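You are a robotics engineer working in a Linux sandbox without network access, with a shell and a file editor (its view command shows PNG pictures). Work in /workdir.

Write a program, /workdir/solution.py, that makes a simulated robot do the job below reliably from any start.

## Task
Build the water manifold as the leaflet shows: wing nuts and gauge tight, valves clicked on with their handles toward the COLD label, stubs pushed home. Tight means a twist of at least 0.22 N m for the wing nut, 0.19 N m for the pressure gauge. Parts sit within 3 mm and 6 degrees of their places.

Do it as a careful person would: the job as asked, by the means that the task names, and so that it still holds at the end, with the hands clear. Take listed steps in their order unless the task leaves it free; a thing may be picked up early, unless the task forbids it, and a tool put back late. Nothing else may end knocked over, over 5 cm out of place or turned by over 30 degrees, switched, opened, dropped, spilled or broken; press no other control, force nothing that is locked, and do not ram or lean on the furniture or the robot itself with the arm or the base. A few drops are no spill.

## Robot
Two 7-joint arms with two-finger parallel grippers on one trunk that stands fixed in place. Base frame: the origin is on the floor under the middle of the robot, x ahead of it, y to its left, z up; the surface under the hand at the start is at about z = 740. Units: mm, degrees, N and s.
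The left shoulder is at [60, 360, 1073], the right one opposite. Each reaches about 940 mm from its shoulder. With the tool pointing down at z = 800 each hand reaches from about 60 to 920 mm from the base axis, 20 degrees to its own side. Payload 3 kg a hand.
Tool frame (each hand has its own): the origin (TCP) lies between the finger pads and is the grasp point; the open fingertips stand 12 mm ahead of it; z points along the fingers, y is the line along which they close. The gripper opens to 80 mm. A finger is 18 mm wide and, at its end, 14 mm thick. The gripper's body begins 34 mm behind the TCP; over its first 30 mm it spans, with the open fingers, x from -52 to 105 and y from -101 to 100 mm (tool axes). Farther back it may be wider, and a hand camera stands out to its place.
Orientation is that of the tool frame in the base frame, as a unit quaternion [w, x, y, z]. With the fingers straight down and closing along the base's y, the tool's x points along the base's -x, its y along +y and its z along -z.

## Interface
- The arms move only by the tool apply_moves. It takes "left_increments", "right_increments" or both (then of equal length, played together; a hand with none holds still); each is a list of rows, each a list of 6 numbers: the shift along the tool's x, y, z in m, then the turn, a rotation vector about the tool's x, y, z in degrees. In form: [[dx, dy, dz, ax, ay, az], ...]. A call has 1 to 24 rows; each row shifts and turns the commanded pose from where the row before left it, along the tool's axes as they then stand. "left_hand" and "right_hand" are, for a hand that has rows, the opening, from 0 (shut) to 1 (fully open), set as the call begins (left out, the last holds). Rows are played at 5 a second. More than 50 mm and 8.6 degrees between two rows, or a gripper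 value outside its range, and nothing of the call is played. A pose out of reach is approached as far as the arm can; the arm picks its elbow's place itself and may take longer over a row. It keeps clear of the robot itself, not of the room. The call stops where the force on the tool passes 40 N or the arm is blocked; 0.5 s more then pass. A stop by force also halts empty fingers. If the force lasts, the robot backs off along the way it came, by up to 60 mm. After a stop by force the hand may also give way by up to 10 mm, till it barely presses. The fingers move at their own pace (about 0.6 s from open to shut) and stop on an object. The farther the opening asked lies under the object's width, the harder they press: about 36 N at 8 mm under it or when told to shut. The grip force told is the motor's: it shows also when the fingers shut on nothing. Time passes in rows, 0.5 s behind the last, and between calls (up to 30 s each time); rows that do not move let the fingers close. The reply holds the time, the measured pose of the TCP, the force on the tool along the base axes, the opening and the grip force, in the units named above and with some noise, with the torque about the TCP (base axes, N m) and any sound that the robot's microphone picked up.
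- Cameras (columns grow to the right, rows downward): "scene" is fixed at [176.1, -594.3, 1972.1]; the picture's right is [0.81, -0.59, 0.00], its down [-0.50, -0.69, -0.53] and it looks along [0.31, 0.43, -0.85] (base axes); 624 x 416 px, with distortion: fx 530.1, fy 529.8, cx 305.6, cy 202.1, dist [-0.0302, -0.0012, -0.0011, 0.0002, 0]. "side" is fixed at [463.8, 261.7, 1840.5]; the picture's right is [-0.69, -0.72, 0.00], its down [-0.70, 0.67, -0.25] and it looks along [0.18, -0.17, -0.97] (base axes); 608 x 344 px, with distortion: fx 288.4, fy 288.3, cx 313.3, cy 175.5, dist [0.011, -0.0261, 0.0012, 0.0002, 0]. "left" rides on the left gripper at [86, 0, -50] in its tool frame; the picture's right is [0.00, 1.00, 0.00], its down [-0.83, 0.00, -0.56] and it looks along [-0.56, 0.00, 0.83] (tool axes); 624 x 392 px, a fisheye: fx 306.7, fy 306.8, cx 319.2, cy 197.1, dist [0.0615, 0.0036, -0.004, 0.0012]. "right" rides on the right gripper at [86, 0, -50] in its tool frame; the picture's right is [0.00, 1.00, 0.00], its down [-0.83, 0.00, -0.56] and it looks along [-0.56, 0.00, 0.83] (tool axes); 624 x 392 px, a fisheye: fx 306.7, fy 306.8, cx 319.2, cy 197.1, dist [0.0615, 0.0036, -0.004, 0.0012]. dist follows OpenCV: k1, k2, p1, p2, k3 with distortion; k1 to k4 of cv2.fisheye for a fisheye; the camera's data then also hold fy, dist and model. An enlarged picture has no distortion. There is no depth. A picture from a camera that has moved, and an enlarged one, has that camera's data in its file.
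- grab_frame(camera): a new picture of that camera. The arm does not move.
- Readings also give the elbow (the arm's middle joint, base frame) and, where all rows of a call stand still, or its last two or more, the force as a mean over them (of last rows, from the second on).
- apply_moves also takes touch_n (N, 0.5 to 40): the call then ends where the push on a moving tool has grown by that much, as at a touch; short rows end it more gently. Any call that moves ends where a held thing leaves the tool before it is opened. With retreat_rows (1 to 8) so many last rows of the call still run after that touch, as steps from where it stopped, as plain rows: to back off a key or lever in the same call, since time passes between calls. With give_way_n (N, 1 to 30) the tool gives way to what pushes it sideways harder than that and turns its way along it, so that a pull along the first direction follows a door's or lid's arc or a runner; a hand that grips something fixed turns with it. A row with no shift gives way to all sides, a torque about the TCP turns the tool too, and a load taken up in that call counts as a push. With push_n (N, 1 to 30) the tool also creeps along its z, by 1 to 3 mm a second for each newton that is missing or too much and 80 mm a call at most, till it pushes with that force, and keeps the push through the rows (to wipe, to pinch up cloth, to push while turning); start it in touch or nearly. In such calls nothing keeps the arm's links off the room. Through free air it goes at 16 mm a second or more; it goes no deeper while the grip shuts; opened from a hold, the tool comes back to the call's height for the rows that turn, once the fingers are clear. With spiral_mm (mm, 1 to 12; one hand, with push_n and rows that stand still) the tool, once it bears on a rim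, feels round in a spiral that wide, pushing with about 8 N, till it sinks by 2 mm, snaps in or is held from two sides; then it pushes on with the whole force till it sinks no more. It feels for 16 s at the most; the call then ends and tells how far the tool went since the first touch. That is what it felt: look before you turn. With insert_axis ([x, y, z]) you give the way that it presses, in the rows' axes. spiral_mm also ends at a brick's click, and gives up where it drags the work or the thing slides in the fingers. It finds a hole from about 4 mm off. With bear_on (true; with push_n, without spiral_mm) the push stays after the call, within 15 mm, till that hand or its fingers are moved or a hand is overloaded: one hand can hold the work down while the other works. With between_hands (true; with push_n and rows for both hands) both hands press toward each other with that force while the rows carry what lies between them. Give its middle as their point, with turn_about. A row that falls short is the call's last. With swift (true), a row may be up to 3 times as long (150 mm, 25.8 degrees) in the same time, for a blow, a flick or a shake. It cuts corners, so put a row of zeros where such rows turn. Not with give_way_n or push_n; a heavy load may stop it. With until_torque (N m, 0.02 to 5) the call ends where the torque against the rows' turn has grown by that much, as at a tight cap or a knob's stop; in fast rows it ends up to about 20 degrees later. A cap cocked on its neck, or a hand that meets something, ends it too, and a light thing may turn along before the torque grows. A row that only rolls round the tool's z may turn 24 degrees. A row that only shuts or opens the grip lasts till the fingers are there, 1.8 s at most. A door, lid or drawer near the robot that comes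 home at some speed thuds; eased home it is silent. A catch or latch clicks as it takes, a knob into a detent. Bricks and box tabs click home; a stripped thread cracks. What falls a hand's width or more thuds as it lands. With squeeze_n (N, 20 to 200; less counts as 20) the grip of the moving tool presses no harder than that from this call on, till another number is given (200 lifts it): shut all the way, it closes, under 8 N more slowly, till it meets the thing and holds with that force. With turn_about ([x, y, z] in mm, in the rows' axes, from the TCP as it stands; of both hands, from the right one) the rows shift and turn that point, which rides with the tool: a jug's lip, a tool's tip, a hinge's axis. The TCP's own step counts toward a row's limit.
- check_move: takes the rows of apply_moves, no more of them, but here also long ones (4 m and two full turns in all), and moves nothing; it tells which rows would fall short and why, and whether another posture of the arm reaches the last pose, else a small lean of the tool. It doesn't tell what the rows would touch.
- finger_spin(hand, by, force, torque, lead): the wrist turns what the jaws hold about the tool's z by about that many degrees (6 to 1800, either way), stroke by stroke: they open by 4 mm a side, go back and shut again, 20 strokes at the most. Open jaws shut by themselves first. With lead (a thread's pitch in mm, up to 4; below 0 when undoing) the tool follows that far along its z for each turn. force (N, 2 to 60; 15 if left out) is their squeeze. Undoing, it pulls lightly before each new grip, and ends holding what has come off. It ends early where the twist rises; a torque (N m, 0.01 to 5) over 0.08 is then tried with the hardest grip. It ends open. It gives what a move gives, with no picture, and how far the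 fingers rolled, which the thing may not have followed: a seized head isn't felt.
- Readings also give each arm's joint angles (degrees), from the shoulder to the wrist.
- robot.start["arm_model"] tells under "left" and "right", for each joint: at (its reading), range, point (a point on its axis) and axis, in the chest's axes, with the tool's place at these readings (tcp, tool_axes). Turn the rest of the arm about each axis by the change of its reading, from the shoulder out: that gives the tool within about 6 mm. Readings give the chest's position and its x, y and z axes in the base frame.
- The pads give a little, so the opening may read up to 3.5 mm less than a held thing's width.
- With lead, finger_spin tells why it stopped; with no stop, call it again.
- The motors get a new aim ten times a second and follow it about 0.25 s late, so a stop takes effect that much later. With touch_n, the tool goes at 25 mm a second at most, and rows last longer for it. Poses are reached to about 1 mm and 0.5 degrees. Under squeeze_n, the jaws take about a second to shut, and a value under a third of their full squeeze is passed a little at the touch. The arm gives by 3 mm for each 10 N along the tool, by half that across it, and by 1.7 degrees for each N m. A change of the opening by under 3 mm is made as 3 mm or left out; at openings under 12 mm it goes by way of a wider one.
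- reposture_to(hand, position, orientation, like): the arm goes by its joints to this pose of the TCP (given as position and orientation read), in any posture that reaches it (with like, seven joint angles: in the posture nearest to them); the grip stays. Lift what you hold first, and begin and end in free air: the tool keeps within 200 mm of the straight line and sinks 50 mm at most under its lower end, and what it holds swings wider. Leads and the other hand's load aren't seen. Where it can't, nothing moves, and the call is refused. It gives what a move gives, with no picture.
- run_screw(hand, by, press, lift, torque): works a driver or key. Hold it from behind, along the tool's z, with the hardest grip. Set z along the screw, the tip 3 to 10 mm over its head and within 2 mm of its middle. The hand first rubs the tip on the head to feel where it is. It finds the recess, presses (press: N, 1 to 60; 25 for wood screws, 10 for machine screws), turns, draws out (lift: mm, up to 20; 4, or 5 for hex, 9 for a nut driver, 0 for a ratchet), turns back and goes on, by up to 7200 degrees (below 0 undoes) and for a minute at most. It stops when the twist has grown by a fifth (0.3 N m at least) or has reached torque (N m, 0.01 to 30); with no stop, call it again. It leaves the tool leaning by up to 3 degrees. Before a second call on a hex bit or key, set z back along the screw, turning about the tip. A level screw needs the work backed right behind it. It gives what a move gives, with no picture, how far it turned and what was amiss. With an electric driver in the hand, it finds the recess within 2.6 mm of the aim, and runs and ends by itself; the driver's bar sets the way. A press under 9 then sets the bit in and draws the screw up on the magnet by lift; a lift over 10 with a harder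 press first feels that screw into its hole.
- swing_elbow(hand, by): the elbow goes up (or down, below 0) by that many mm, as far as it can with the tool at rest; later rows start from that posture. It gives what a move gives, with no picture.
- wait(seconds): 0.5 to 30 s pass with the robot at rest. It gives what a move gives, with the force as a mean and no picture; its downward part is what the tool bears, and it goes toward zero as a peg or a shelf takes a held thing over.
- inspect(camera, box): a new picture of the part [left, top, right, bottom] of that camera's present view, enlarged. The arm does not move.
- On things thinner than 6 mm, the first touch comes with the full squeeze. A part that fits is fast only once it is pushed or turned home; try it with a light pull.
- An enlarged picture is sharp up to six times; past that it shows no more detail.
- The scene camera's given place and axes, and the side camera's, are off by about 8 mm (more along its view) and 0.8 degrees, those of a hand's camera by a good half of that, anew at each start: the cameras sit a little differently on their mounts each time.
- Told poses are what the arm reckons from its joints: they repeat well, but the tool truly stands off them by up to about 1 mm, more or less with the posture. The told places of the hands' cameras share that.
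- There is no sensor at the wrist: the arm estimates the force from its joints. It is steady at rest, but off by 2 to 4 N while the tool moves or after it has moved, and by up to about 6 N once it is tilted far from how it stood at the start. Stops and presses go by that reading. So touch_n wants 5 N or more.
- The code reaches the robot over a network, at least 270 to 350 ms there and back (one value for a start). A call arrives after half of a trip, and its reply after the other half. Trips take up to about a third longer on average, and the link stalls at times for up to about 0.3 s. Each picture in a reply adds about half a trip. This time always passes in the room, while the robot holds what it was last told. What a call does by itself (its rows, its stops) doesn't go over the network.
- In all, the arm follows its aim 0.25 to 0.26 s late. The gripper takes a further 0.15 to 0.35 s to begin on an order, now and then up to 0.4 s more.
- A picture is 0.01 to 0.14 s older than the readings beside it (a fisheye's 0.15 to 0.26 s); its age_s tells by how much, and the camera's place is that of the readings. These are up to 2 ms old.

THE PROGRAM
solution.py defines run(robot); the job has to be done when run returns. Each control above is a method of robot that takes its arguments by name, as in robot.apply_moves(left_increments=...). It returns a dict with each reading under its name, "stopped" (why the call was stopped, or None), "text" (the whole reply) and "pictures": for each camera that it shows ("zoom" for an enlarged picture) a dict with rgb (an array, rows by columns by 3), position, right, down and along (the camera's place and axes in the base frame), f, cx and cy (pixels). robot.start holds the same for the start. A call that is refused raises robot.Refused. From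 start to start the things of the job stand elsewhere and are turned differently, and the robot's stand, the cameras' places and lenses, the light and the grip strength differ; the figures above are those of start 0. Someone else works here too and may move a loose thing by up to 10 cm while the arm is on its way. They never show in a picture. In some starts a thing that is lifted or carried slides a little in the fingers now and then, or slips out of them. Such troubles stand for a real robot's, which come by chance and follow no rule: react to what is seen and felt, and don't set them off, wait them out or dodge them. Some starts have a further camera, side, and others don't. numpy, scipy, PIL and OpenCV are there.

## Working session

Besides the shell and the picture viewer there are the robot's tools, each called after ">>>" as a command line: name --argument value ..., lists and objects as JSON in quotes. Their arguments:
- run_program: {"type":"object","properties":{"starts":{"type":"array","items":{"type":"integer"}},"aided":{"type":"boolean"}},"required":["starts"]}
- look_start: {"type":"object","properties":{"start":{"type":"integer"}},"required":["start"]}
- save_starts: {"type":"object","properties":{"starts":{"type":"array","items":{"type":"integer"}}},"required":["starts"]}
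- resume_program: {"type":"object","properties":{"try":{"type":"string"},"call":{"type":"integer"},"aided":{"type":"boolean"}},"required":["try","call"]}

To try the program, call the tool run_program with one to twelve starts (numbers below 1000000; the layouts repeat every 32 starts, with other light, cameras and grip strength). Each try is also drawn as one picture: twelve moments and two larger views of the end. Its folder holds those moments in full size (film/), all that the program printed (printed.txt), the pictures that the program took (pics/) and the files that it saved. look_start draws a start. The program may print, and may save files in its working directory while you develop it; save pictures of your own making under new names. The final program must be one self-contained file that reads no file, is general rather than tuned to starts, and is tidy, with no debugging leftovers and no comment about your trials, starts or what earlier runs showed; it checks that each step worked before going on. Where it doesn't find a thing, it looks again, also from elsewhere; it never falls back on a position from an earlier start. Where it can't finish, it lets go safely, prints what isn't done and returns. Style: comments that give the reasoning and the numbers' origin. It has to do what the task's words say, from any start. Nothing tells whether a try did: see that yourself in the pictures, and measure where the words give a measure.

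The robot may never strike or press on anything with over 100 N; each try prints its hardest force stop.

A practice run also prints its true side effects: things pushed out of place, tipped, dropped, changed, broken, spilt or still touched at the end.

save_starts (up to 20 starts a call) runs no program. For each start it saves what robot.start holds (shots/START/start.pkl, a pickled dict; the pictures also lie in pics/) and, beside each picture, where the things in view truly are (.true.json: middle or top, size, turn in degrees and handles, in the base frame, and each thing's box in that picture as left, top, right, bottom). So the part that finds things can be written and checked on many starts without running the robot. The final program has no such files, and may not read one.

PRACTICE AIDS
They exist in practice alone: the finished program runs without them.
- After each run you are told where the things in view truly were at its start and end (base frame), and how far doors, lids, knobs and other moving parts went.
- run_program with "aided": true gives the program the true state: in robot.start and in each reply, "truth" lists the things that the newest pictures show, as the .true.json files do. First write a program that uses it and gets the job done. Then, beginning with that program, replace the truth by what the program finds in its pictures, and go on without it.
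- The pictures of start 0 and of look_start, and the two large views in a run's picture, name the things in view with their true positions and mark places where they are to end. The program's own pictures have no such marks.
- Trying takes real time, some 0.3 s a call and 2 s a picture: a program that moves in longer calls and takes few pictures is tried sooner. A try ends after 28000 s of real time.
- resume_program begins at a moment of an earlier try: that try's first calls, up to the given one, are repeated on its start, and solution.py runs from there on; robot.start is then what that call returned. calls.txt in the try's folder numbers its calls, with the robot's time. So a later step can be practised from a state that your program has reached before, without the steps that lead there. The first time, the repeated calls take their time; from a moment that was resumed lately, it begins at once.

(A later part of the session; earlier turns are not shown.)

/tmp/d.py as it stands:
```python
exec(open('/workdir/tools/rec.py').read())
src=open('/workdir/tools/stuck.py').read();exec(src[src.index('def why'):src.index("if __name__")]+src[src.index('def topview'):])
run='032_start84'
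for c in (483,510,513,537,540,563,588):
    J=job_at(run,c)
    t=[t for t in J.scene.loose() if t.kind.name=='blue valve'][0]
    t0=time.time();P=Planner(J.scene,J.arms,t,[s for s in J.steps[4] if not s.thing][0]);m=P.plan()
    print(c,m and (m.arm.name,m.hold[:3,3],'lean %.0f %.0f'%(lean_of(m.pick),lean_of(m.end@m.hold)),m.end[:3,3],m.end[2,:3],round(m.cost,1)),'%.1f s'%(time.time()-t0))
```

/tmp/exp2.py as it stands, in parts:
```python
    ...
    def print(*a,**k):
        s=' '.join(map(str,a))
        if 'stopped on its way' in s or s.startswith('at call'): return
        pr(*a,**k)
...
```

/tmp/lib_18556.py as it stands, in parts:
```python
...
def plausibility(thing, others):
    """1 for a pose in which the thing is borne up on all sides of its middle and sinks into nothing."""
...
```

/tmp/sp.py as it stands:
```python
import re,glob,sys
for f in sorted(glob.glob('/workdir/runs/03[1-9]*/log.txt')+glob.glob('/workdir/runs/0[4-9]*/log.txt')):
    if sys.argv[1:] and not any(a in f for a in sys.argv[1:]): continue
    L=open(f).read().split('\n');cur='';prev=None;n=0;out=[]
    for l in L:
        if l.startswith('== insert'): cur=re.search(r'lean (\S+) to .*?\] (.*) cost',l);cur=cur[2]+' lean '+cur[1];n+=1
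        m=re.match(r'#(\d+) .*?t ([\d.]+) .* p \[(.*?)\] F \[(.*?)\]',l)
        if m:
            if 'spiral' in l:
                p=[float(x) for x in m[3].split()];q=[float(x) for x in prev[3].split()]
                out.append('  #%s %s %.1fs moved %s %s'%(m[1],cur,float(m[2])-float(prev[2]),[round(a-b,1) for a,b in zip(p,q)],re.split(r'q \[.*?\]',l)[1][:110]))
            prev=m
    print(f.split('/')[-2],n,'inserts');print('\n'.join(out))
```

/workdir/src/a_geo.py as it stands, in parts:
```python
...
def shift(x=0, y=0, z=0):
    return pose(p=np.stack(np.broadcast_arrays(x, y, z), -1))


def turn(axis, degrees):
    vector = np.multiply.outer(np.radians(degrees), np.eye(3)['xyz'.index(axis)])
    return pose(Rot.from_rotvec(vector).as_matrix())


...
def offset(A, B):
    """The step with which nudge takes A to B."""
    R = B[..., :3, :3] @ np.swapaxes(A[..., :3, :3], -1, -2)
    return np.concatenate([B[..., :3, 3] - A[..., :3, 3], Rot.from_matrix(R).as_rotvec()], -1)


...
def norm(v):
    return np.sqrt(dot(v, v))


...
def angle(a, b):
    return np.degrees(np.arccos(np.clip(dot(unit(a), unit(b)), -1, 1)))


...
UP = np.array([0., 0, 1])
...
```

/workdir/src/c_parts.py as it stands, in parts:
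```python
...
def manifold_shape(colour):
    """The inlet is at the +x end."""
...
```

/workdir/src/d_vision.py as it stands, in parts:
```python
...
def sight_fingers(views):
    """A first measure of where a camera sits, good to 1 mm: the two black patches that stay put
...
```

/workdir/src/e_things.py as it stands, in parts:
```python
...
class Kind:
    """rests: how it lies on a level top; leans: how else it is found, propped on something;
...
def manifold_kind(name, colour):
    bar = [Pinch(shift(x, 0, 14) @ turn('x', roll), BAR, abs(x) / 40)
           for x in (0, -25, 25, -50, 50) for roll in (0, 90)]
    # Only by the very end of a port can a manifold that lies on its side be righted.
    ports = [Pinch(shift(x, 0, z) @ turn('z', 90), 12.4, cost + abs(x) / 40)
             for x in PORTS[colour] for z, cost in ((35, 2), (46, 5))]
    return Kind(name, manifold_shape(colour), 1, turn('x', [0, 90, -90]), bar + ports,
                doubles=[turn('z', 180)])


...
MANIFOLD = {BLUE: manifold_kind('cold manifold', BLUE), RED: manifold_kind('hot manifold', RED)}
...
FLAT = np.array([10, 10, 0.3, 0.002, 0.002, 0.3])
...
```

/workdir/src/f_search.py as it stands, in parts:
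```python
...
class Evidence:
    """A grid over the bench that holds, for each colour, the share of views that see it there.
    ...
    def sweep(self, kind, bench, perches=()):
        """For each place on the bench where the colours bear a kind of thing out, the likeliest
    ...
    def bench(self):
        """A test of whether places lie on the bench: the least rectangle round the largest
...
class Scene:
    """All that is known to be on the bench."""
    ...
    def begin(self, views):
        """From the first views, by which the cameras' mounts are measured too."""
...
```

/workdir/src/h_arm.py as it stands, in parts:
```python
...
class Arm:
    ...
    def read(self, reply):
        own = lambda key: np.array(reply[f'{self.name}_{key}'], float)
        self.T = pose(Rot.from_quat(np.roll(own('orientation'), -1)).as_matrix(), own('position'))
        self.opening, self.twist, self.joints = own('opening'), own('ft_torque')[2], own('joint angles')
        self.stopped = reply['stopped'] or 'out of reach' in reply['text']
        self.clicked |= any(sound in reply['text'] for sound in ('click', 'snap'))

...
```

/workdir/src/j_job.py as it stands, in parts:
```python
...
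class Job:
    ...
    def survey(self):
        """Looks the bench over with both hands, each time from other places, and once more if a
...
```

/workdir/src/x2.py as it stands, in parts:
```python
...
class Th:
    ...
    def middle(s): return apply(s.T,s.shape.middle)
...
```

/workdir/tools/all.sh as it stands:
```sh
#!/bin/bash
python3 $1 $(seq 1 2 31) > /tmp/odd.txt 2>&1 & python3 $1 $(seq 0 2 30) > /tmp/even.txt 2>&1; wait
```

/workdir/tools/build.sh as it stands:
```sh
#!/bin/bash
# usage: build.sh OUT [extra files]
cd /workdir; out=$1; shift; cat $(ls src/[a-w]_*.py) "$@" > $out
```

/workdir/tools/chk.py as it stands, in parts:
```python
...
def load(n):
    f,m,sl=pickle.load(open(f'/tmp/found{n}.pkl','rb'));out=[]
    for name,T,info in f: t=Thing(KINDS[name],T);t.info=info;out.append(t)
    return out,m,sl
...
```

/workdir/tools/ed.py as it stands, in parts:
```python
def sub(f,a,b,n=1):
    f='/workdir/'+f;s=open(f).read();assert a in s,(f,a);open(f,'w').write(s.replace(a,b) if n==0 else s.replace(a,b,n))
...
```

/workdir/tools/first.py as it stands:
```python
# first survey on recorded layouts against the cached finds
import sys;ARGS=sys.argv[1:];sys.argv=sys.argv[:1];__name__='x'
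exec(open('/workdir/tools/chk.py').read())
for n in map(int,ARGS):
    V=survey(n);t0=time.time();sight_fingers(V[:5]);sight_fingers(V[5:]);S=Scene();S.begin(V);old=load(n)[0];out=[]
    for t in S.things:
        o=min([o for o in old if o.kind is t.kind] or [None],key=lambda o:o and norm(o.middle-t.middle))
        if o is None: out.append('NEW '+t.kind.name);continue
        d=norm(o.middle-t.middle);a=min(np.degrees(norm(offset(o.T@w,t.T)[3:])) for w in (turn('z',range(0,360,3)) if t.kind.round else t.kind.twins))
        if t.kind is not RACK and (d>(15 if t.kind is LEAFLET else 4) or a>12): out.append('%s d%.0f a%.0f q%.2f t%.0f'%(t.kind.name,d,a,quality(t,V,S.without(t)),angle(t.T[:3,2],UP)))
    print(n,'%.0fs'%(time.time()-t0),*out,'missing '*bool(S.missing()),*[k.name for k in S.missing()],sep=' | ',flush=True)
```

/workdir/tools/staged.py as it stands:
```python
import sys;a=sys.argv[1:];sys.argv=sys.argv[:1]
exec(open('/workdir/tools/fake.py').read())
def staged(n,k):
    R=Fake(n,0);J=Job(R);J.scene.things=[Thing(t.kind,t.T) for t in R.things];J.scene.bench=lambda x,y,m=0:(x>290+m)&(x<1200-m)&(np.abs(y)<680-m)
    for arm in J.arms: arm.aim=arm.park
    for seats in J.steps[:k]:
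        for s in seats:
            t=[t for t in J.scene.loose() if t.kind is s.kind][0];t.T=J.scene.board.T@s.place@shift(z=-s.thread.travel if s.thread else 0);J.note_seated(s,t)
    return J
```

```bash
cd /workdir && cat > /tmp/f7.py <<'EOF'
import sys;ARGS=sys.argv[1:];sys.argv=sys.argv[:1];__name__='x'
exec(open('/workdir/tools/chk.py').read())
plain=refined
n=int(ARGS[0])
old=load(n)[0]
def refined(thing,views,others,reaches):
    T=thing.T;r=plain(thing,views,others,reaches)
    if thing.kind.name in ARGS[1:]:
        o=min([o for o in old if o.kind is thing.kind],key=lambda o:norm(o.middle-thing.middle))
        print(thing.kind.name,reaches,'FLAT' if thing.give is FLAT else 'LOOSE','q %.2f'%r[0],'pl %.2f'%plausibility(thing,others),'start a%.0f'%np.degrees(norm(offset(o.T,T)[3:])),'end d%.1f a%.0f'%(norm(o.middle-thing.middle),np.degrees(norm(offset(o.T,thing.T)[3:]))),'tilt %.0f'%angle(thing.T[:3,2],UP),'z %.1f'%thing.middle[2])
    return r
V=survey(n);sight_fingers(V[:5]);sight_fingers(V[5:]);S=Scene();S.begin(V)
EOF
python3 /tmp/f7.py 7 "hot manifold" & python3 /tmp/f7.py 8 "hot manifold" "blue valve" > /tmp/f8.txt; wait; echo; cat /tmp/f8.txt; cat src/c_parts.py | sed -n 1,89p
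```

```text
hot manifold (10, 5) LOOSE q 0.31 pl 1.00 start a45 end d2.7 a17 tilt 17 z 763.8
hot manifold (10, 5) LOOSE q 0.25 pl 1.00 start a45 end d3.5 a63 tilt 63 z 759.9
hot manifold (10, 5) LOOSE q 0.27 pl 1.00 start a90 end d9.2 a92 tilt 93 z 755.1
hot manifold (10, 5) LOOSE q 0.29 pl 1.00 start a90 end d8.9 a88 tilt 87 z 755.7
hot manifold (6, 3) LOOSE q 0.39 pl 1.00 start a180 end d23.8 a180 tilt 2 z 761.8
hot manifold (6, 3) FLAT q 0.39 pl 1.00 start a180 end d23.8 a180 tilt 0 z 761.7
hot manifold (10, 5) LOOSE q 0.04 pl 0.76 start a57 end d96.6 a59 tilt 48 z 769.7
hot manifold (10, 5) LOOSE q 0.04 pl 1.00 start a94 end d96.7 a94 tilt 88 z 758.2
hot manifold (10, 5) LOOSE q 0.05 pl 1.00 start a36 end d87.8 a36 tilt 5 z 763.2
hot manifold (10, 5) LOOSE q 0.05 pl 1.00 start a55 end d85.9 a56 tilt 47 z 765.0
hot manifold (10, 5) LOOSE q 0.06 pl 1.00 start a176 end d98.4 a179 tilt 15 z 765.9
hot manifold (10, 5) LOOSE q 0.07 pl 0.86 start a177 end d113.9 a179 tilt 80 z 758.0
hot manifold (10, 5) LOOSE q 0.14 pl 1.00 start a46 end d100.0 a3 tilt 3 z 763.1
hot manifold (10, 5) LOOSE q 0.08 pl 0.40 start a173 end d98.4 a177 tilt 7 z 765.4
hot manifold (10, 5) LOOSE q 0.10 pl 0.99 start a48 end d48.5 a38 tilt 34 z 768.9
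hot manifold (10, 5) LOOSE q 0.10 pl 0.47 start a92 end d44.2 a87 tilt 86 z 752.8
hot manifold (10, 5) LOOSE q 0.09 pl 1.00 start a17 end d39.2 a20 tilt 9 z 761.9
hot manifold (10, 5) LOOSE q 0.08 pl 1.00 start a50 end d51.7 a42 tilt 35 z 765.6
hot manifold (10, 5) LOOSE q 0.09 pl 1.00 start a45 end d102.5 a8 tilt 8 z 766.1
hot manifold (10, 5) LOOSE q 0.06 pl 0.40 start a91 end d108.8 a78 tilt 78 z 759.8
hot manifold (10, 5) LOOSE q 0.13 pl 0.55 start a6 end d101.1 a5 tilt 4 z 766.3
hot manifold (10, 5) LOOSE q 0.11 pl 0.71 start a46 end d101.9 a7 tilt 6 z 766.9
hot manifold (10, 5) LOOSE q 0.08 pl 0.40 start a173 end d83.2 a178 tilt 19 z 758.1
hot manifold (10, 5) LOOSE q 0.17 pl 0.82 start a178 end d76.9 a179 tilt 3 z 763.6
hot manifold (10, 5) LOOSE q 0.08 pl 0.40 start a177 end d84.2 a178 tilt 65 z 753.1
hot manifold (10, 5) LOOSE q 0.09 pl 0.40 start a173 end d74.6 a177 tilt 25 z 768.6

hot manifold (10, 5) LOOSE q 0.34 pl 1.00 start a45 end d3.1 a16 tilt 15 z 764.5
hot manifold (10, 5) LOOSE q 0.25 pl 0.88 start a45 end d10.3 a39 tilt 40 z 769.6
hot manifold (10, 5) LOOSE q 0.33 pl 1.00 start a90 end d8.1 a94 tilt 94 z 756.3
hot manifold (10, 5) LOOSE q 0.32 pl 1.00 start a90 end d8.8 a87 tilt 86 z 757.1
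hot manifold (6, 3) LOOSE q 0.35 pl 1.00 start a180 end d23.9 a180 tilt 2 z 762.9
hot manifold (6, 3) FLAT q 0.34 pl 1.00 start a180 end d23.9 a180 tilt 0 z 762.1
hot manifold (10, 5) LOOSE q 0.06 pl 0.58 start a58 end d101.3 a57 tilt 44 z 771.8
hot manifold (10, 5) LOOSE q 0.06 pl 1.00 start a154 end d97.8 a151 tilt 84 z 754.4
hot manifold (10, 5) LOOSE q 0.05 pl 0.40 start a45 end d93.6 a45 tilt 7 z 761.0
hot manifold (10, 5) LOOSE q 0.06 pl 0.40 start a96 end d96.9 a106 tilt 101 z 752.4
hot manifold (10, 5) LOOSE q 0.06 pl 0.84 start a152 end d98.1 a154 tilt 96 z 754.0
hot manifold (10, 5) LOOSE q 0.06 pl 1.00 start a152 end d90.1 a152 tilt 88 z 756.1
hot manifold (10, 5) LOOSE q 0.05 pl 0.79 start a143 end d107.0 a141 tilt 32 z 765.2
hot manifold (10, 5) LOOSE q 0.06 pl 1.00 start a140 end d90.3 a142 tilt 44 z 767.5
hot manifold (10, 5) LOOSE q 0.04 pl 0.48 start a55 end d256.3 a52 tilt 40 z 772.6
hot manifold (10, 5) LOOSE q 0.04 pl 1.00 start a55 end d248.1 a39 tilt 21 z 767.2
hot manifold (10, 5) LOOSE q 0.04 pl 1.00 start a94 end d269.7 a93 tilt 89 z 758.3
hot manifold (10, 5) LOOSE q 0.04 pl 0.40 start a58 end d255.7 a49 tilt 28 z 775.4
hot manifold (10, 5) LOOSE q 0.08 pl 0.72 start a46 end d99.1 a19 tilt 18 z 770.2
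hot manifold (10, 5) LOOSE q 0.09 pl 0.62 start a176 end d84.5 a178 tilt 18 z 762.7
hot manifold (10, 5) LOOSE q 0.04 pl 1.00 start a91 end d104.3 a89 tilt 88 z 754.0
hot manifold (10, 5) LOOSE q 0.07 pl 0.60 start a175 end d86.2 a179 tilt 66 z 756.6
hot manifold (10, 5) LOOSE q 0.16 pl 0.40 start a46 end d99.0 a3 tilt 3 z 758.5
hot manifold (10, 5) LOOSE q 0.11 pl 0.76 start a45 end d102.8 a26 tilt 26 z 770.8
hot manifold (10, 5) LOOSE q 0.11 pl 0.68 start a45 end d103.0 a26 tilt 26 z 771.5
hot manifold (10, 5) LOOSE q 0.08 pl 0.54 start a47 end d100.8 a12 tilt 8 z 770.7
blue valve (10, 5) LOOSE q 0.29 pl 0.62 start a161 end d91.5 a178 tilt 75 z 755.5
blue valve (10, 5) LOOSE q 0.17 pl 0.65 start a96 end d94.0 a104 tilt 107 z 754.8
blue valve (6, 3) LOOSE q 0.32 pl 0.70 start a75 end d91.4 a75 tilt 107 z 754.9
blue valve (6, 3) LOOSE q 0.17 pl 0.78 start a161 end d94.1 a164 tilt 75 z 755.7
blue valve (6, 3) LOOSE q 0.16 pl 1.00 start a166 end d89.7 a168 tilt 75 z 757.7
blue valve (6, 3) LOOSE q 0.13 pl 1.00 start a142 end d97.8 a145 tilt 75 z 760.4
blue valve (6, 3) LOOSE q 0.11 pl 1.00 start a145 end d91.4 a145 tilt 75 z 764.2
blue valve (6, 3) LOOSE q 0.11 pl 1.00 start a136 end d96.2 a136 tilt 75 z 766.1
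blue valve (10, 5) LOOSE q 0.49 pl 1.00 start a13 end d2.7 a2 tilt 103 z 758.7
blue valve (6, 3) LOOSE q 0.44 pl 1.00 start a178 end d2.4 a176 tilt 79 z 758.5
blue valve (6, 3) LOOSE q 0.37 pl 1.00 start a45 end d4.8 a25 tilt 103 z 761.0
blue valve (6, 3) LOOSE q 0.43 pl 1.00 start a45 end d1.7 a24 tilt 103 z 756.7
blue valve (6, 3) LOOSE q 0.19 pl 1.00 start a110 end d10.9 a107 tilt 103 z 765.7
blue valve (6, 3) LOOSE q 0.13 pl 1.00 start a110 end d8.9 a113 tilt 103 z 755.8
blue valve (6, 3) LOOSE q 0.10 pl 1.00 start a180 end d11.9 a172 tilt 103 z 760.8
blue valve (6, 3) FLAT q 0.34 pl 0.43 start a13 end d5.1 a13 tilt 92 z 761.0
blue valve (6, 3) FLAT q 0.34 pl 0.43 start a13 end d5.1 a13 tilt 92 z 761.0
blue valve (10, 5) LOOSE q 0.57 pl 1.00 start a6 end d2.3 a1 tilt 93 z 753.2
blue valve (6, 3) LOOSE q 0.53 pl 1.00 start a179 end d3.1 a178 tilt 86 z 754.0
blue valve (6, 3) LOOSE q 0.35 pl 1.00 start a44 end d7.2 a57 tilt 92 z 758.1
blue valve (6, 3) LOOSE q 0.53 pl 0.97 start a46 end d0.9 a20 tilt 93 z 751.4
blue valve (6, 3) LOOSE q 0.12 pl 1.00 start a109 end d11.4 a123 tilt 93 z 760.0
blue valve (6, 3) LOOSE q 0.12 pl 1.00 start a111 end d10.0 a128 tilt 93 z 751.5
blue valve (6, 3) LOOSE q 0.12 pl 1.00 start a179 end d12.3 a156 tilt 93 z 758.4
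blue valve (6, 3) FLAT q 0.54 pl 1.00 start a0 end d1.4 a0 tilt 92 z 752.2
blue valve (6, 3) FLAT q 0.54 pl 1.00 start a6 end d1.4 a0 tilt 92 z 752.1
blue valve (10, 5) LOOSE q 0.19 pl 0.53 start a93 end d8.2 a91 tilt 77 z 754.9
blue valve (10, 5) LOOSE q 0.37 pl 1.00 start a168 end d4.4 a179 tilt 105 z 760.5
blue valve (10, 5) LOOSE q 0.37 pl 1.00 start a180 end d4.3 a179 tilt 105 z 760.4
blue valve (10, 5) LOOSE q 0.37 pl 1.00 start a152 end d4.4 a179 tilt 105 z 760.5
blue valve (6, 3) LOOSE q 0.39 pl 0.94 start a14 end d4.3 a13 tilt 77 z 760.4
blue valve (6, 3) LOOSE q 0.46 pl 1.00 start a179 end d2.7 a179 tilt 105 z 758.0
blue valve (6, 3) LOOSE q 0.31 pl 1.00 start a179 end d6.9 a179 tilt 105 z 763.0
blue valve (6, 3) LOOSE q 0.19 pl 0.68 start a180 end d8.2 a180 tilt 105 z 754.8
blue valve (6, 3) LOOSE q 0.12 pl 1.00 start a179 end d12.3 a179 tilt 105 z 765.5
blue valve (6, 3) LOOSE q 0.12 pl 1.00 start a180 end d12.7 a180 tilt 105 z 759.7
blue valve (6, 3) FLAT q 0.27 pl 0.40 start a168 end d5.6 a170 tilt 92 z 761.1


# ---------------------------------------------------------------------------------------------
# The parts, as measured in close pictures (mm). Each stands upright on z = 0 of its own frame.
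# ---------------------------------------------------------------------------------------------

# On the board, x points to the inlets and y to the HOT label.
LANE, STUD, CRADLE_FLOOR, STUD_TOP = 42, 122, 24, 71
BAR, PORT_TOP = 28, 42                  # a manifold's square body and the top of its ports
PORTS = {BLUE: (-75, -25, 25), RED: (-50, 50)}
GAUGE_PORT = 79


def mouth(radius, z, outward):
    """The rim of a hole, as a wafer that only lends its edge to the fit."""
    return lathe((radius, z), (radius, z + 0.25 * outward)), UNSURE


def board_shape():
    pieces = [(box(170, 85, (0, 18)), WOOD),
              (box(24.7, (-81, -67.3), (18, 18.3)), BLUE), (box(24.7, (67.3, 81), (18, 18.3)), RED)]
    wall = prism('x', (102, 138), (14.6, 24), (14.6, 32), (17.5, 36), (21, 36), (21, 24))
    stop = prism('y', (-14, 14), (140.3, 24), (140.3, 25.7), (143, 29), (147, 29), (147, 24))
    for end in ([1, 1, 1], [-1, 1, 1]):
        pieces.append((box((102, 147), 70, (18, CRADLE_FLOOR)) * end, BLACK))
        pieces.append(((lathe((4, 24), (4, 70), (3, STUD_TOP)) + [STUD, 0, 0]) * end, UNSURE))
        pieces += [((corners + [0, y, 0]) * end, BLACK)
                   for y in (LANE, -LANE) for corners in (wall, wall * [1, -1, 1], stop)]
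    return Shape(pieces, 5)


def manifold_shape(colour):
    """The inlet is at the +x end."""
    section = [(y * a, 14 + z * b) for a, b in ((14, 12.7), (12.7, 14)) for y in (1, -1) for z in (1, -1)]
    lengthwise = shift(z=14) @ turn('y', 90)
    port = lambda x, r: (lathe((r, 27), (r, PORT_TOP - 1.4), (r - 1.4, PORT_TOP)) + [x, 0, 0], BRASS)
    return Shape([(box((98.7, 140), 14.1, (0, BAR)), colour), (box((-140, -94.7), 14.1, (0, BAR)), colour),
                  (prism('x', (-94.7, 98.7), *section), GREY), (box((-94.7, 98.7), 14.1, (9, 19)), colour),
                  (apply(lengthwise, lathe((9.5, 140), (9.5, 149.5), sides=6)), BRASS),
                  (apply(lengthwise, lathe((7.5, 149.5), (7.5, 163), (6.5, 164))), BRASS)]
                 + [port(x, 6.2) for x in PORTS[colour]] + [port(GAUGE_PORT, 6)] * (colour == BLUE), 3.5)


def strap_shape():
    """Its length lies along y; the legs are bevelled to slip over the manifolds."""
    leg = prism('x', (-12, 12), (56.7, 11), (61, 11), (61, 0), (60, 0), (56.7, 4))
    return Shape([(box(12, 61, (11, 16)), GREY), (leg, GREY), (leg * [1, -1, 1], GREY),
                  mouth(4.8, 16, 1)], 2.5)


def stub_shape(colour):
    return Shape([(lathe((6.5, 0), (7.8, 1.5), (7.8, 88.5), (6.5, 90)), colour),
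                  mouth(5.5, 90, 1), mouth(5.5, 0, -1)], 2.5)


def valve_shape(colour):
    """The narrow bore is below, the wide one above, and the handle on the -y side."""
    stem = apply(shift(z=26) @ turn('x', 90), lathe((3.3, 10), (3.3, 18), sides=16))
    belly = lathe((11, 13), (12.4, 20), (12.7, 26), (12.4, 31), (11.5, 40))
    return Shape([(lathe((11.5, 0), (11.5, 20)), BRASS), (belly, BRASS), (lathe((12, 30), (12, 56)), BRASS),
                  (stem, BRASS), (rounded(box(4.8, (-24.1, -17.4), (12.4, 40)), 1.6), colour),
                  mouth(8, 0, -1), mouth(9.7, 56, 1)], 2)


def nut_shape():
    wing = prism('y', (-2, 2), (7.5, 2), (12, 2), (21.8, 12.5), (21.8, 22), (13, 22), (7.5, 11))
    return Shape([(lathe((8.9, 0), (8.9, 11)), GREY), (wing, GREY), (wing * [-1, 1, 1], GREY),
                  mouth(4.3, 11, 1), mouth(4.8, 0, -1)], 1.5)


def gauge_shape():
    return Shape([(lathe((10.5, 0), (10.5, 13)), BRASS), (lathe((10, 13), (10, 30)), BRASS),
                  (lathe((22, 30), (25, 33), (25, 51), (24, 52)), BLACK),
                  (lathe((23.4, 52), (23.4, 52.3)), GREY), mouth(7, 0, -1)], 2.5)


def peg_board_shape(x, y, *pegs):
    return Shape([(box(x, y, (0, 9.7)), WOOD)]
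                 + [(lathe((5, 9.7), (5, 20), sides=16) + [*at, 0], WOOD) for at in pegs], 3)


def rack_shape():
    return Shape([(box(112, 25, (0, 26)), WOOD)], 4)


def leaflet_shape():
    """A tent card whose face leans back by 20 degrees."""
    return Shape([(prism('y', (-214, 214), (-100, 0), (12, 310), (-94, 0)), GREY),
                  (prism('y', (-214, 214), (-94, 0), (12, 310), (96, 0)), UNSURE)], 10)
```

```bash
cd /workdir && cat > /tmp/f7b.py <<'EOF'
import sys;ARGS=sys.argv[1:];sys.argv=sys.argv[:1];__name__='x'
exec(open('/workdir/tools/chk.py').read())
plain=distinct
def distinct(kind,poses,scores):
    ups=poses[:,2,:3];out=[]
    for r in kind.rests+kind.leans:
        m=norm(ups-r[2,:3])<.05;out.append('%.2f'%scores[m].max())
    print('  ',kind.name,out);return plain(kind,poses,scores)
for n in map(int,ARGS):
    V=survey(n);sight_fingers(V[:5]);sight_fingers(V[5:]);E=Evidence(V,[]);b=E.bench();print(n)
    for k in MANIFOLD.values(): next(E.sweep(k,b))
EOF
python3 /tmp/f7b.py 7 1 3 5 9 11 & python3 /tmp/f7b.py 8 0 2 4 6 10 > /tmp/f8.txt; wait; cat /tmp/f8.txt
```

```text
7
   cold manifold ['0.37', '0.40', '0.45', '0.43', '0.50']
   hot manifold ['0.40', '0.44', '0.42', '0.52', '0.60']
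1
   cold manifold ['0.40', '0.35', '0.39', '0.35', '0.45']
   hot manifold ['0.41', '0.45', '0.39', '0.52', '0.55']
3
   cold manifold ['0.44', '0.40', '0.43', '0.38', '0.49']
   hot manifold ['0.46', '0.46', '0.42', '0.55', '0.56']
5
   cold manifold ['0.39', '0.36', '0.38', '0.36', '0.46']
   hot manifold ['0.41', '0.39', '0.44', '0.48', '0.52']
9
   cold manifold ['0.44', '0.38', '0.44', '0.47', '0.42']
   hot manifold ['0.44', '0.46', '0.42', '0.57', '0.57']
11
   cold manifold ['0.41', '0.36', '0.40', '0.35', '0.45']
   hot manifold ['0.41', '0.47', '0.41', '0.51', '0.54']
8
   cold manifold ['0.40', '0.38', '0.40', '0.39', '0.47']
   hot manifold ['0.37', '0.44', '0.38', '0.50', '0.57']
0
   cold manifold ['0.45', '0.35', '0.51', '0.45', '0.44']
   hot manifold ['0.42', '0.44', '0.40', '0.55', '0.57']
2
   cold manifold ['0.45', '0.39', '0.44', '0.39', '0.47']
   hot manifold ['0.42', '0.45', '0.40', '0.52', '0.59']
4
   cold manifold ['0.37', '0.35', '0.33', '0.48', '0.39']
   hot manifold ['0.43', '0.47', '0.39', '0.53', '0.61']
6
   cold manifold ['0.40', '0.38', '0.42', '0.42', '0.50']
   hot manifold ['0.40', '0.45', '0.35', '0.46', '0.51']
10
   cold manifold ['0.38', '0.38', '0.38', '0.40', '0.47']
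   hot manifold ['0.41', '0.42', '0.39', '0.51', '0.57']
```

```bash
cd /workdir && cat tools/ed.py tools/su.sh /tmp/dl.py /tmp/rs.py; grep -n "tips" tools/*.py src/*.py | cut -c1-160; cat /tmp/exp2.py
```

```text
def sub(f,a,b,n=1):
    f='/workdir/'+f;s=open(f).read();assert a in s,(f,a);open(f,'w').write(s.replace(a,b) if n==0 else s.replace(a,b,n))
def between(f,a,b,new):
    f='/workdir/'+f;s=open(f).read();i=s.index(a);j=s.index(b,i);open(f,'w').write(s[:i]+new+s[j:])
A,B,C,D,E,F,G,H,I,J,Z=['src/%s.py'%x for x in'a_geo b_shape c_parts d_vision e_things f_search g_kin h_arm i_plan j_job z_dev'.split()]
#!/bin/bash
python3 /tmp/su.py $1 0 2 "$2" > /tmp/su0.txt 2>&1 & python3 /tmp/su.py $1 1 2 "$2" > /tmp/su1.txt 2>&1; wait; sort -V /tmp/su0.txt /tmp/su1.txt | sed 's/| missing$//' | cut -c1-220
import re,glob,ast,sys,numpy as np
for r in sorted(glob.glob(f'/workdir/runs/{sys.argv[1]}*')):
    if not glob.glob(r+'/log.txt'): continue
    L=open(r+'/log.txt').read().split('\n');n=0;drop=None;things=[];prev={}
    for l in L:
        if l.startswith('#'): n=int(l.split()[0][1:])
        if l.startswith('FORCED'): drop=l[12:];dn=n;things=[]
        m=re.match(r'    ([a-z ]+) \[(.*)\] tilt (\d+)',l)
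        if m and drop: things.append((m[1],np.array(m[2].split(),float),int(m[3])))
        if l.startswith('TRUTH'):
            name=re.match(r'[a-z ]+',drop)[0].strip();tr=ast.literal_eval(l[6:]);out=[]
            for t in tr:
                if name.split()[-1] not in t['name'] or 'back' in t['name']: continue
                d=min([(np.linalg.norm(p-t['centre']),k) for a,p,k in things if a.split()[-1]==name.split()[-1]] or [(999,0)])
                odd=t['tilt'] not in(0,90,91,92) or t['foot_top_z'][0]>742 or d[0]>8
                if odd and not(t['tilt']==0 and d[0]<8): out.append('%s t%d z%d-%d miss %.0f/%d'%(np.array(t['centre']).astype(int).tolist(),t['tilt'],*t['foot_top_z'],*d))
            print(r[-2:],'@%d-%d'%(dn,n),name,'|',' ; '.join(out));drop=None
exec(open('/workdir/tools/staged.py').read())
ONLY=os.environ.get('ONLY')
for n in map(int,a):
  for step,kind,rests in [(0,MANIFOLD[BLUE],turn('x',[90,-90])),(1,STRAP,turn('y',[90,180])),(2,NUT,turn('x',[0,122,180])),(3,GAUGE,turn('y',[180,66,90])),(4,VALVE[RED],turn('y',[180]))]:
    if ONLY and ONLY not in kind.name: continue
    J=staged(n,step);rng=np.random.default_rng(n)
    t=[t for t in J.scene.loose() if t.kind is kind][0];home=t.middle;seat=[s for s in J.steps[step] if s.kind is t.kind][-1]
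    for k,rest in enumerate(rests):
        out=[];rest=kind.grounded(rest@shift(*-kind.shape.middle),0)
        while len(out)<3:
            t.T=shift(*(home[:2]+rng.normal(0,60,2)),TABLE)@turn('z',rng.uniform(0,360))@rest
            if gap_to(t,J.scene.without(t)).min()<0 or not J.scene.bench(*t.middle[:2],30): continue
            t0=time.time();P=Planner(J.scene,J.arms,t,seat);m=P.plan()
            out.append(('%d/%d%s'%(round(lean_of(m.pick)),round(lean_of(m.end@m.hold)),'' if m.seat else '*') if m else 'drag' if P.drag() else 'NONE(%d,%d g%.0f)'%(*t.middle[:2],gap_to(t,J.scene.without(t)).min()))+':%.0f'%(time.time()-t0))
        print(n,kind.name,round(angle(rest[:3,2],UP)),*out,flush=True)
tools/fake.py:89:        if low<=4 and not dropped and t.kind.tips:
tools/plan.py:9:        log.append('%s%s%d/%d%s'%(m.arm.name[0],m.thing.kind.name.split()[-1][0],round(lean_of(m.pick)),round(lean_of(m.end@m.hold)),('' if m.se
src/d_vision.py:102:    in like views from several places are the open fingertips."""
src/d_vision.py:109:    tips = apply(inv(CAMERA), [[-1.6, -46, 2.3], [-1.6, 46, 2.3]])
src/d_vision.py:111:        place = tips.mean(0) - rays.mean(0) * norm(tips[1] - tips[0]) / norm(rays[1] - rays[0])
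src/e_things.py:38:    lifts: how far above the bench; tips: how else it may be set down, each with the rest that it ends in.
src/e_things.py:43:                 twins=(0,), doubles=(), tips=(), reversible=False):
src/e_things.py:54:                     + [Put(self, placed(R), rest, 75) for R, rest in tips])
src/e_things.py:55:        self.tips = self.puts[len(self.rests):]
src/e_things.py:85:    tips = [(lying(roll * side), rest) for roll in (25, 45, 65, 85, 125, 145) for side, rest in ((1, 1), (-1, 2))]
src/e_things.py:87:                body + [ends], leans, (0, 10), tips=tips,
src/e_things.py:107:             tips=[(turn('x', lean), 0) for lean in (68, 60)])
src/e_things.py:113:           twins=(0, 180), tips=[(turn('x', 160), 2)])
src/j_job.py:332:        """Draws a thing along the bench, between the fingers or else under their shut tips, which
src/j_job.py:490:        """Presses a part home from above with the shut fingertips, which cannot slip as a grip does."""
src/j_job.py:499:        # That is the hardest push that such a fit needs, and the fingertips tell its height best.
def dropping(J,R,when):
    carry=J.carry
    def c(planner,move):
        k=when(move)
        if not k: return carry(planner,move)
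        arm=move.arm;play=arm.play
        def p(rows,**o):
            arm.play=play;play(rows[:k]);R.log('FORCED DROP',move.thing.kind.name,k,arm.T[:3,3]);print('\ndrop',move.thing.kind.name,'z%.0f@%d'%(arm.T[2,3],R.n),end=' ')
            play(rows[k:k+2] or [[0.]*6],opening=arm.opening+5);arm.rest(opening=0);return False
        arm.play=p;return carry(planner,move)
    J.carry=c
def experiment(J,R):
    global CAP_SETBACKS,CAP_T,print
    import builtins
    CAP_SETBACKS,CAP_T=40,2300;J.SETBACKS=12
    rng=np.random.default_rng(int(abs(R.start['left_position'][0]*10)))
    quota={MANIFOLD[BLUE]:rng.integers(2),STRAP:2,NUT:3,GAUGE:2,VALVE[BLUE]:2,VALVE[RED]:1};quota[MANIFOLD[RED]]=1-quota[MANIFOLD[BLUE]];fresh=[True];last=[None];stuck=[0]
    def when(move):
        kind=move.thing.kind
        if quota.get(kind,0)>0 and (move.seat or fresh[0] and rng.random()<.5):
            quota[kind]-=1;fresh[0]=False;last[0]=(kind,[t.middle for t in J.scene.of(kind) if t is not move.thing]);return int(rng.integers(2,10))
        if move.seat: fresh[0]=True
    dropping(J,R,when)
    truth={};ins=R.r.inspect
    def insp(**k):
        r=ins(**k)
        for t in r.get('truth') or []: truth[t.get('name'),str(t.get('centre'))]=t
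        return r
    R.r.inspect=insp
    sv=J.survey
    def survey():
        truth.clear();sv()
        if last[0]:
            kind,before=last[0];last[0]=None
            R.log('TRUTH',[v for k,v in truth.items() if kind.name.split()[-1] in k[0]])
            new=[x for x in J.scene.of(kind) if min([99]+[norm(x.middle-b) for b in before])>6]
            print('found',[(*x.middle.round().astype(int).tolist(),round(angle(x.T[:3,2],UP))) for x in new],*[k.name for k in J.scene.missing() if k.pinches],end=' ')
    J.survey=survey
    def tighten(seat): seat.fast=True
    J.tighten=tighten
    br=J.bring
    def bring(seats):
        try: br(seats);stuck[0]=0
        except Setback as e:
            if str(e).startswith('no '):
                stuck[0]+=1
                if stuck[0]>=2:
                    print('\nUNRECOVERED',e,'@%d'%R.n);stuck[0]=0
                    if seats[0].kind in MANIFOLD.values(): raise Abort('manifold')
                    gone=seats[0]
                    if 'no way' in str(e) or True: gone=next((s for s in seats[::-1] if not any(t.kind is s.kind for t in J.scene.loose())),seats[-1])
                    for step in J.steps:
                        if gone in step: step.remove(gone)
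                    if gone.kind is STRAP: J.steps[2][:]=[s for s in J.steps[2] if s.place[0,3]!=gone.place[0,3]]
                    return
            raise
    J.bring=bring
    J.steps[5][:]=[]

    pr=builtins.print
    def print(*a,**k):
        s=' '.join(map(str,a))
        if 'stopped on its way' in s or s.startswith('at call'): return
        pr(*a,**k)
    J.run()
```

```bash
cd /workdir && cat > /tmp/e1.py <<'EOF'
exec(open('/workdir/tools/ed.py').read())
sub(E,"""    return Kind(name, manifold_shape(colour), 1, turn('x', [0, 90, -90]), bar + ports, turn('x', [45, -45]),
                doubles=[turn('z', 180)])""","""    return Kind(name, manifold_shape(colour), 1, turn('x', [0, 90, -90]), bar + ports,
                doubles=[turn('z', 180), *shift(z=14) @ turn('x', [45, -45]) @ shift(z=-14)])""")
sub(E,"        self.tips = self.puts[len(self.rests):]\n","")
sub('tools/fake.py',"and t.kind.tips:","and len(t.kind.puts)>len(t.kind.rests):")
EOF
python3 /tmp/e1.py; cat tools/plan.py tools/ps.sh; grep -n "\.tips" tools/*.py /tmp/pp.py /tmp/sp.py; (python3 tools/first.py 7 1 3 5 > /tmp/f7.txt & python3 tools/first.py 8 0 2 4 > /tmp/f8.txt; wait; cat /tmp/f7.txt /tmp/f8.txt)
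```

```text
exec(open('/workdir/tools/staged.py').read())
for n in map(int,a):
    J=staged(n,0);log=[];t0=time.time();worst=0;ok='OK';rng=np.random.default_rng(n+100*int(os.environ.get('MOVE',0)))
    if os.environ.get('MOVE'):
        R=Fake(n,int(os.environ['MOVE']));R.things=J.scene.things
        for t in J.scene.loose():
            if t.kind not in STUB.values() and levelled(t) is not None and abs(t.kind.grounded(t.T,TABLE)[2,3]-t.T[2,3])<3: R.scatter(t,shift(*t.middle)@turn('z',rng.uniform(-30,30))@shift(*-t.middle)@t.T,30)
    def done(m):
        log.append('%s%s%d/%d%s'%(m.arm.name[0],m.thing.kind.name.split()[-1][0],round(lean_of(m.pick)),round(lean_of(m.end@m.hold)),('' if m.seat else '*')+'S'*bool(abs(m.opening-m.width-10)>.1 and abs(m.opening-m.width-28)>.1)+'V'*bool(m.width==14)+'T'*(not m.seat and any(np.allclose(m.end[2,:3],r.T[2,:3]) for r in m.thing.kind.tips))))
        for arm in J.arms: arm.aim=arm.park
        m.arm.aim=shift(z=70)@m.end@m.hold;m.thing.T=m.end
        if not m.seat:
            t=m.thing;t.put(m.end@m.roll)
        if not m.seat: m.thing.places.append(m.thing.middle);m.thing.budge(np.r_[rng.normal(0,1.5,2),0,0,0,rng.normal(0,.04)])
        if m.seat:
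            J.note_seated(m.seat,m.thing);m.seat.fast=True
            if m.seat.thread: J.over_seat(m.seat,m.seat.thread.height,range(-105,121,15),m.seat.thread.clear);m.thing.T=shift(z=-m.seat.thread.travel)@m.end
            if m.seat.push: J.over_seat(m.seat,m.thing.shape.corners[:,2].max()+12,[0],0)
            if m.seat.handle: [J.over_seat(m.seat,54,sg*np.linspace(-4,18,4),34) for sg in (1,-1)]
    def drag(arm,t,tool,o,step): log.append('DRAG%s%s%d/%d/o%d'%(arm.name[0],t.kind.name.split()[-1][0],norm(step[:3,3]),round(lean_of(tool)),o));t.T=step@t.T
    J.pick=lambda p,m:J.scene.failed.append(m.pick) or m;J.insert=J.set_down=done;J.drag=drag;J.carry=lambda p,m:m
    try:
        for k,seats in enumerate(J.steps):
            for _ in range(25):
                t1=time.time();go=J.advance(seats);worst=max(worst,time.time()-t1)
                if not go: break
            else: raise Setback('loop')
    except Setback as e:
        ok='FAIL %s'%e;pickle.dump(([(t.kind.name,t.T,t in J.scene.loose()) for t in J.scene.things],k),open(f'/tmp/stuck{n}.pkl','wb'))
    print(n,ok,'moves %d cpu %.0f worst %.1f'%(len(log),time.time()-t0,worst),' '.join(log),flush=True)
cat /tmp/even.txt /tmp/odd.txt | sort -n | awk '{s="";for(i=9;i<=NF;i++) if($i~/[STVD]/) s=s" "$i; if($2=="OK") print $1,$2,$4,$6,$8,s; else print}' | cut -c1-230
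tools/plan.py:9:        log.append('%s%s%d/%d%s'%(m.arm.name[0],m.thing.kind.name.split()[-1][0],round(lean_of(m.pick)),round(lean_of(m.end@m.hold)),('' if m.seat else '*')+'S'*bool(abs(m.opening-m.width-10)>.1 and abs(m.opening-m.width-28)>.1)+'V'*bool(m.width==14)+'T'*(not m.seat and any(np.allclose(m.end[2,:3],r.T[2,:3]) for r in m.thing.kind.tips))))
7 | 30s | blue valve d3 a28 q0.58 t90 | blue valve d2 a16 q0.46 t92 | 
1 | 29s | 
3 | 31s | 
5 | 29s | 
8 | 31s | leaflet d87 a0 q0.40 t0 | blue valve d2 a12 q0.56 t77 | 
0 | 31s | 
2 | 34s | 
4 | 30s | red valve d2 a20 q0.66 t91 | blue valve d10 a0 q0.49 t92 | 
```

```bash
cd /workdir && sed -i 's/m.thing.kind.tips/m.thing.kind.puts[len(m.thing.kind.rests):]/; s/def drag(arm,t,tool,o,step): log.append/def drag(arm,t,tool,o,step): assert step is not None,"LIFT";log.append/' tools/plan.py && time tools/all.sh tools/plan.py
```

```text
real	5m48.730s
user	11m3.439s
sys	0m3.874s
```

```bash
cd /workdir && bash tools/ps.sh; head -3 /tmp/odd.txt | cut -c1-300; cat tools/staged.py; cat tools/data.py | head -20
```

```text
0 OK 28 24 3.6 
1 OK 28 21 4.0 
2 OK 30 29 4.2  rn0/0*V
3 OK 26 20 3.3 
4 OK 27 22 3.2  rn0/0*V
5 OK 27 21 3.3 
6 OK 28 25 4.0  rn10/10*V rn5/5*V lv4/20*T lv28/13*T
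7 OK 28 22 3.0  lv36/20*T
8 OK 25 16 1.9  DRAGrn59/30/o70
9 OK 27 24 4.0  rs5/5*S lv5/15*T
10 OK 30 26 3.4  DRAGls60/45/o70 rn5/5*V DRAGlv60/15/o70
11 OK 27 22 3.6 
12 OK 24 17 2.9 
13 OK 26 16 2.0 
14 OK 27 26 3.8 
15 OK 26 19 4.2  rn10/10*V
16 OK 25 19 2.7 
17 OK 27 21 3.5  rn10/10*V
18 OK 30 24 3.3  rs5/5*S rs20/20*S rn15/15*V
19 OK 27 19 3.0  lv10/4*T lv4/5*T
20 OK 29 23 3.6  rn15/15*SV rv15/2*T
21 OK 27 18 2.8  lv6/7*T
22 OK 27 26 3.4 
23 OK 28 20 3.3  rn10/10*V
24 OK 26 22 4.0  rn20/20*V rv15/14*T
25 OK 27 18 2.8  rs20/20*S
26 OK 26 17 2.5 
27 OK 28 25 3.5  rs10/10*S
28 OK 25 14 2.3  rn20/20*V
29 OK 26 23 3.6  rn25/25*V
30 OK 26 17 3.0  rn0/0*V
31 OK 27 22 3.3 
1 OK moves 28 cpu 21 worst 4.0 rm10/10 rm1/0 rs5/5 rs25/25* rs0/0 rn5/5* rn45/45 rn10/10* rn45/45 lg0/0 lv47/45* rv0/0 lv12/12* lv52/40* rv0/0 lv28/28* lv52/50* lv0/0 lv52/40* lv0/0 lv18/18* rv42/50* rv10/10 rs0/0 rs0/0 rs0/0 rs0/0 rs0/0
3 OK moves 26 cpu 20 worst 3.3 lm0/0 lm10/10 rs15/15 rs5/5 rn45/45 rn10/10* rn45/45 lg0/0 rv34/40* lv0/0 lv52/40* lv5/5 rv8/8* rv42/50* lv15/15 lv3/3* lv47/45* lv0/0 lv8/8* lv42/50* lv0/0 rs0/0 rs0/0 rs0/0 rs0/0 rs0/0
5 OK moves 27 cpu 21 worst 3.3 rm5/5 lm5/5 ls20/20 rs15/15 rn20/20* rn50/40 rn5/5* rn45/45 lg0/0 lv47/45* rv0/0 lv42/50* lv0/0 lv17/17* lv52/40* rv15/15 rv3/3* rv52/40* rv0/0 lv17/17* lv52/40* lv10/10 rs0/0 rs0/0 rs0/0 rs0/0 rs0/0
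import sys;a=sys.argv[1:];sys.argv=sys.argv[:1]
exec(open('/workdir/tools/fake.py').read())
def staged(n,k):
    R=Fake(n,0);J=Job(R);J.scene.things=[Thing(t.kind,t.T) for t in R.things];J.scene.bench=lambda x,y,m=0:(x>290+m)&(x<1200-m)&(np.abs(y)<680-m)
    for arm in J.arms: arm.aim=arm.park
    for seats in J.steps[:k]:
        for s in seats:
            t=[t for t in J.scene.loose() if t.kind is s.kind][0];t.T=J.scene.board.T@s.place@shift(z=-s.thread.travel if s.thread else 0);J.note_seated(s,t)
    return J
import pickle,json,glob,time,sys,os,types
os.environ.setdefault('OMP_NUM_THREADS','1');os.environ.setdefault('OPENBLAS_NUM_THREADS','1')
os.system('/workdir/tools/build.sh /tmp/lib_%d.py'%os.getpid())
exec(compile(open('/tmp/lib_%d.py'%os.getpid()).read(),'/tmp/lib_%d.py'%os.getpid(),'exec'))
cv2.setNumThreads(1)
np.set_printoptions(precision=2,suppress=True,linewidth=170)
class A:
    def __init__(s,n): s.name=n;s.mount=np.eye(4);s.wood=None;s.opening=80
def survey(n):
    d=f'007_start{n}' if n<12 else f'025_start{n+32}' if n<24 else f'026_start{n+32}'
    arms={h:A(h) for h in('left','right')}
    return [View(p,arms[p['hand']]) for p in pickle.load(open(f'/workdir/runs/{d}/shots.pkl','rb'))]
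def truth(n):
    out={}
    for f in glob.glob(f'/workdir/shots/{n}/pics/*.true.json'):
        d=json.load(open(f))
        for t in (d if isinstance(d,list) else d['things']): out[(t['name'],tuple(t['centre']))]=t
    return list(out.values())
def draw(view,things,scale=1,others=(),crop=None):
    im=cv2.resize(view.rgb,None,fx=scale,fy=scale,interpolation=cv2.INTER_CUBIC)
```

```bash
cd /workdir && (TROUBLE=1 timeout 560 python3 tools/fake.py 13 > /tmp/fa.txt 2>&1 & TROUBLE=2 timeout 560 python3 tools/fake.py 22 > /tmp/fb.txt 2>&1; wait; cat /tmp/fa.txt /tmp/fb.txt | cut -c1-900)
```

```text
Setback: the right hand was stopped on its way
Setback: the red valve is not where it was
13 OK t 1312 calls 586 pics 146 real 207 minres 13 lman:0/0 rman:15/15 rstr:9/10 rstr:9/9 rstr:39/72* lstr:5/4 lnut:9/9* rnut:45/45 rnut:4/5* rnut:49/40 lgau:9/9 lval:52/40* lval:0/0 lval:52/40* lval:5/4 lval:52/39* lval:10/9 rval:41/50* rval:4/5 lval:3/3* lval:47/45* lval:0/0 rstu:0/0 rstu:0/0 rstu:0/0 rstu:0/0 rstu:0/0 ['(moved red valve)', '(dropped strap)', '(moved red valve)', '(slid wing nut)', '(slid blue stub)']
Setback: the wing nut at the closed end does not sit right
Setback: the wing nut at the closed end does not sit right
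Setback: the left hand was stopped on its way
22 OK t 1648 calls 703 pics 189 real 295 minres 14 lman:0/0 lman:15/15 lstr:9/10 rstr:0/0 rnut:49/39 rnut:49/39 lnut:4/5 lnut:5/5 lnut:14/15* rnut:50/39 rgau:9/9 lval:47/45* lval:0/0 lval:16/17* lval:42/50* lval:0/0 lval:2/2* rval:2/3* rval:47/45* lval:0/0 lval:17/17* lval:52/39* rval:0/0 lval:3/3* lval:51/40* rval:10/10 rstu:5/4 rstu:25/24 rstu:5/4 rstu:0/0 rstu:0/0 ['FELL wing nut 73', '(moved board)', 'FELL wing nut 73', '(dropped wing nut)', '(slid wing nut)', '(slid blue valve)', '(slid blue stub)', '(moved board)']
```

```bash
cd /workdir && tools/build.sh solution.py src/z_dev.py && (VERB=1 TROUBLE=2 nohup timeout 400 python3 tools/fake.py 22 > /tmp/fb.txt 2>&1 &)
```

```text
(no output)
```

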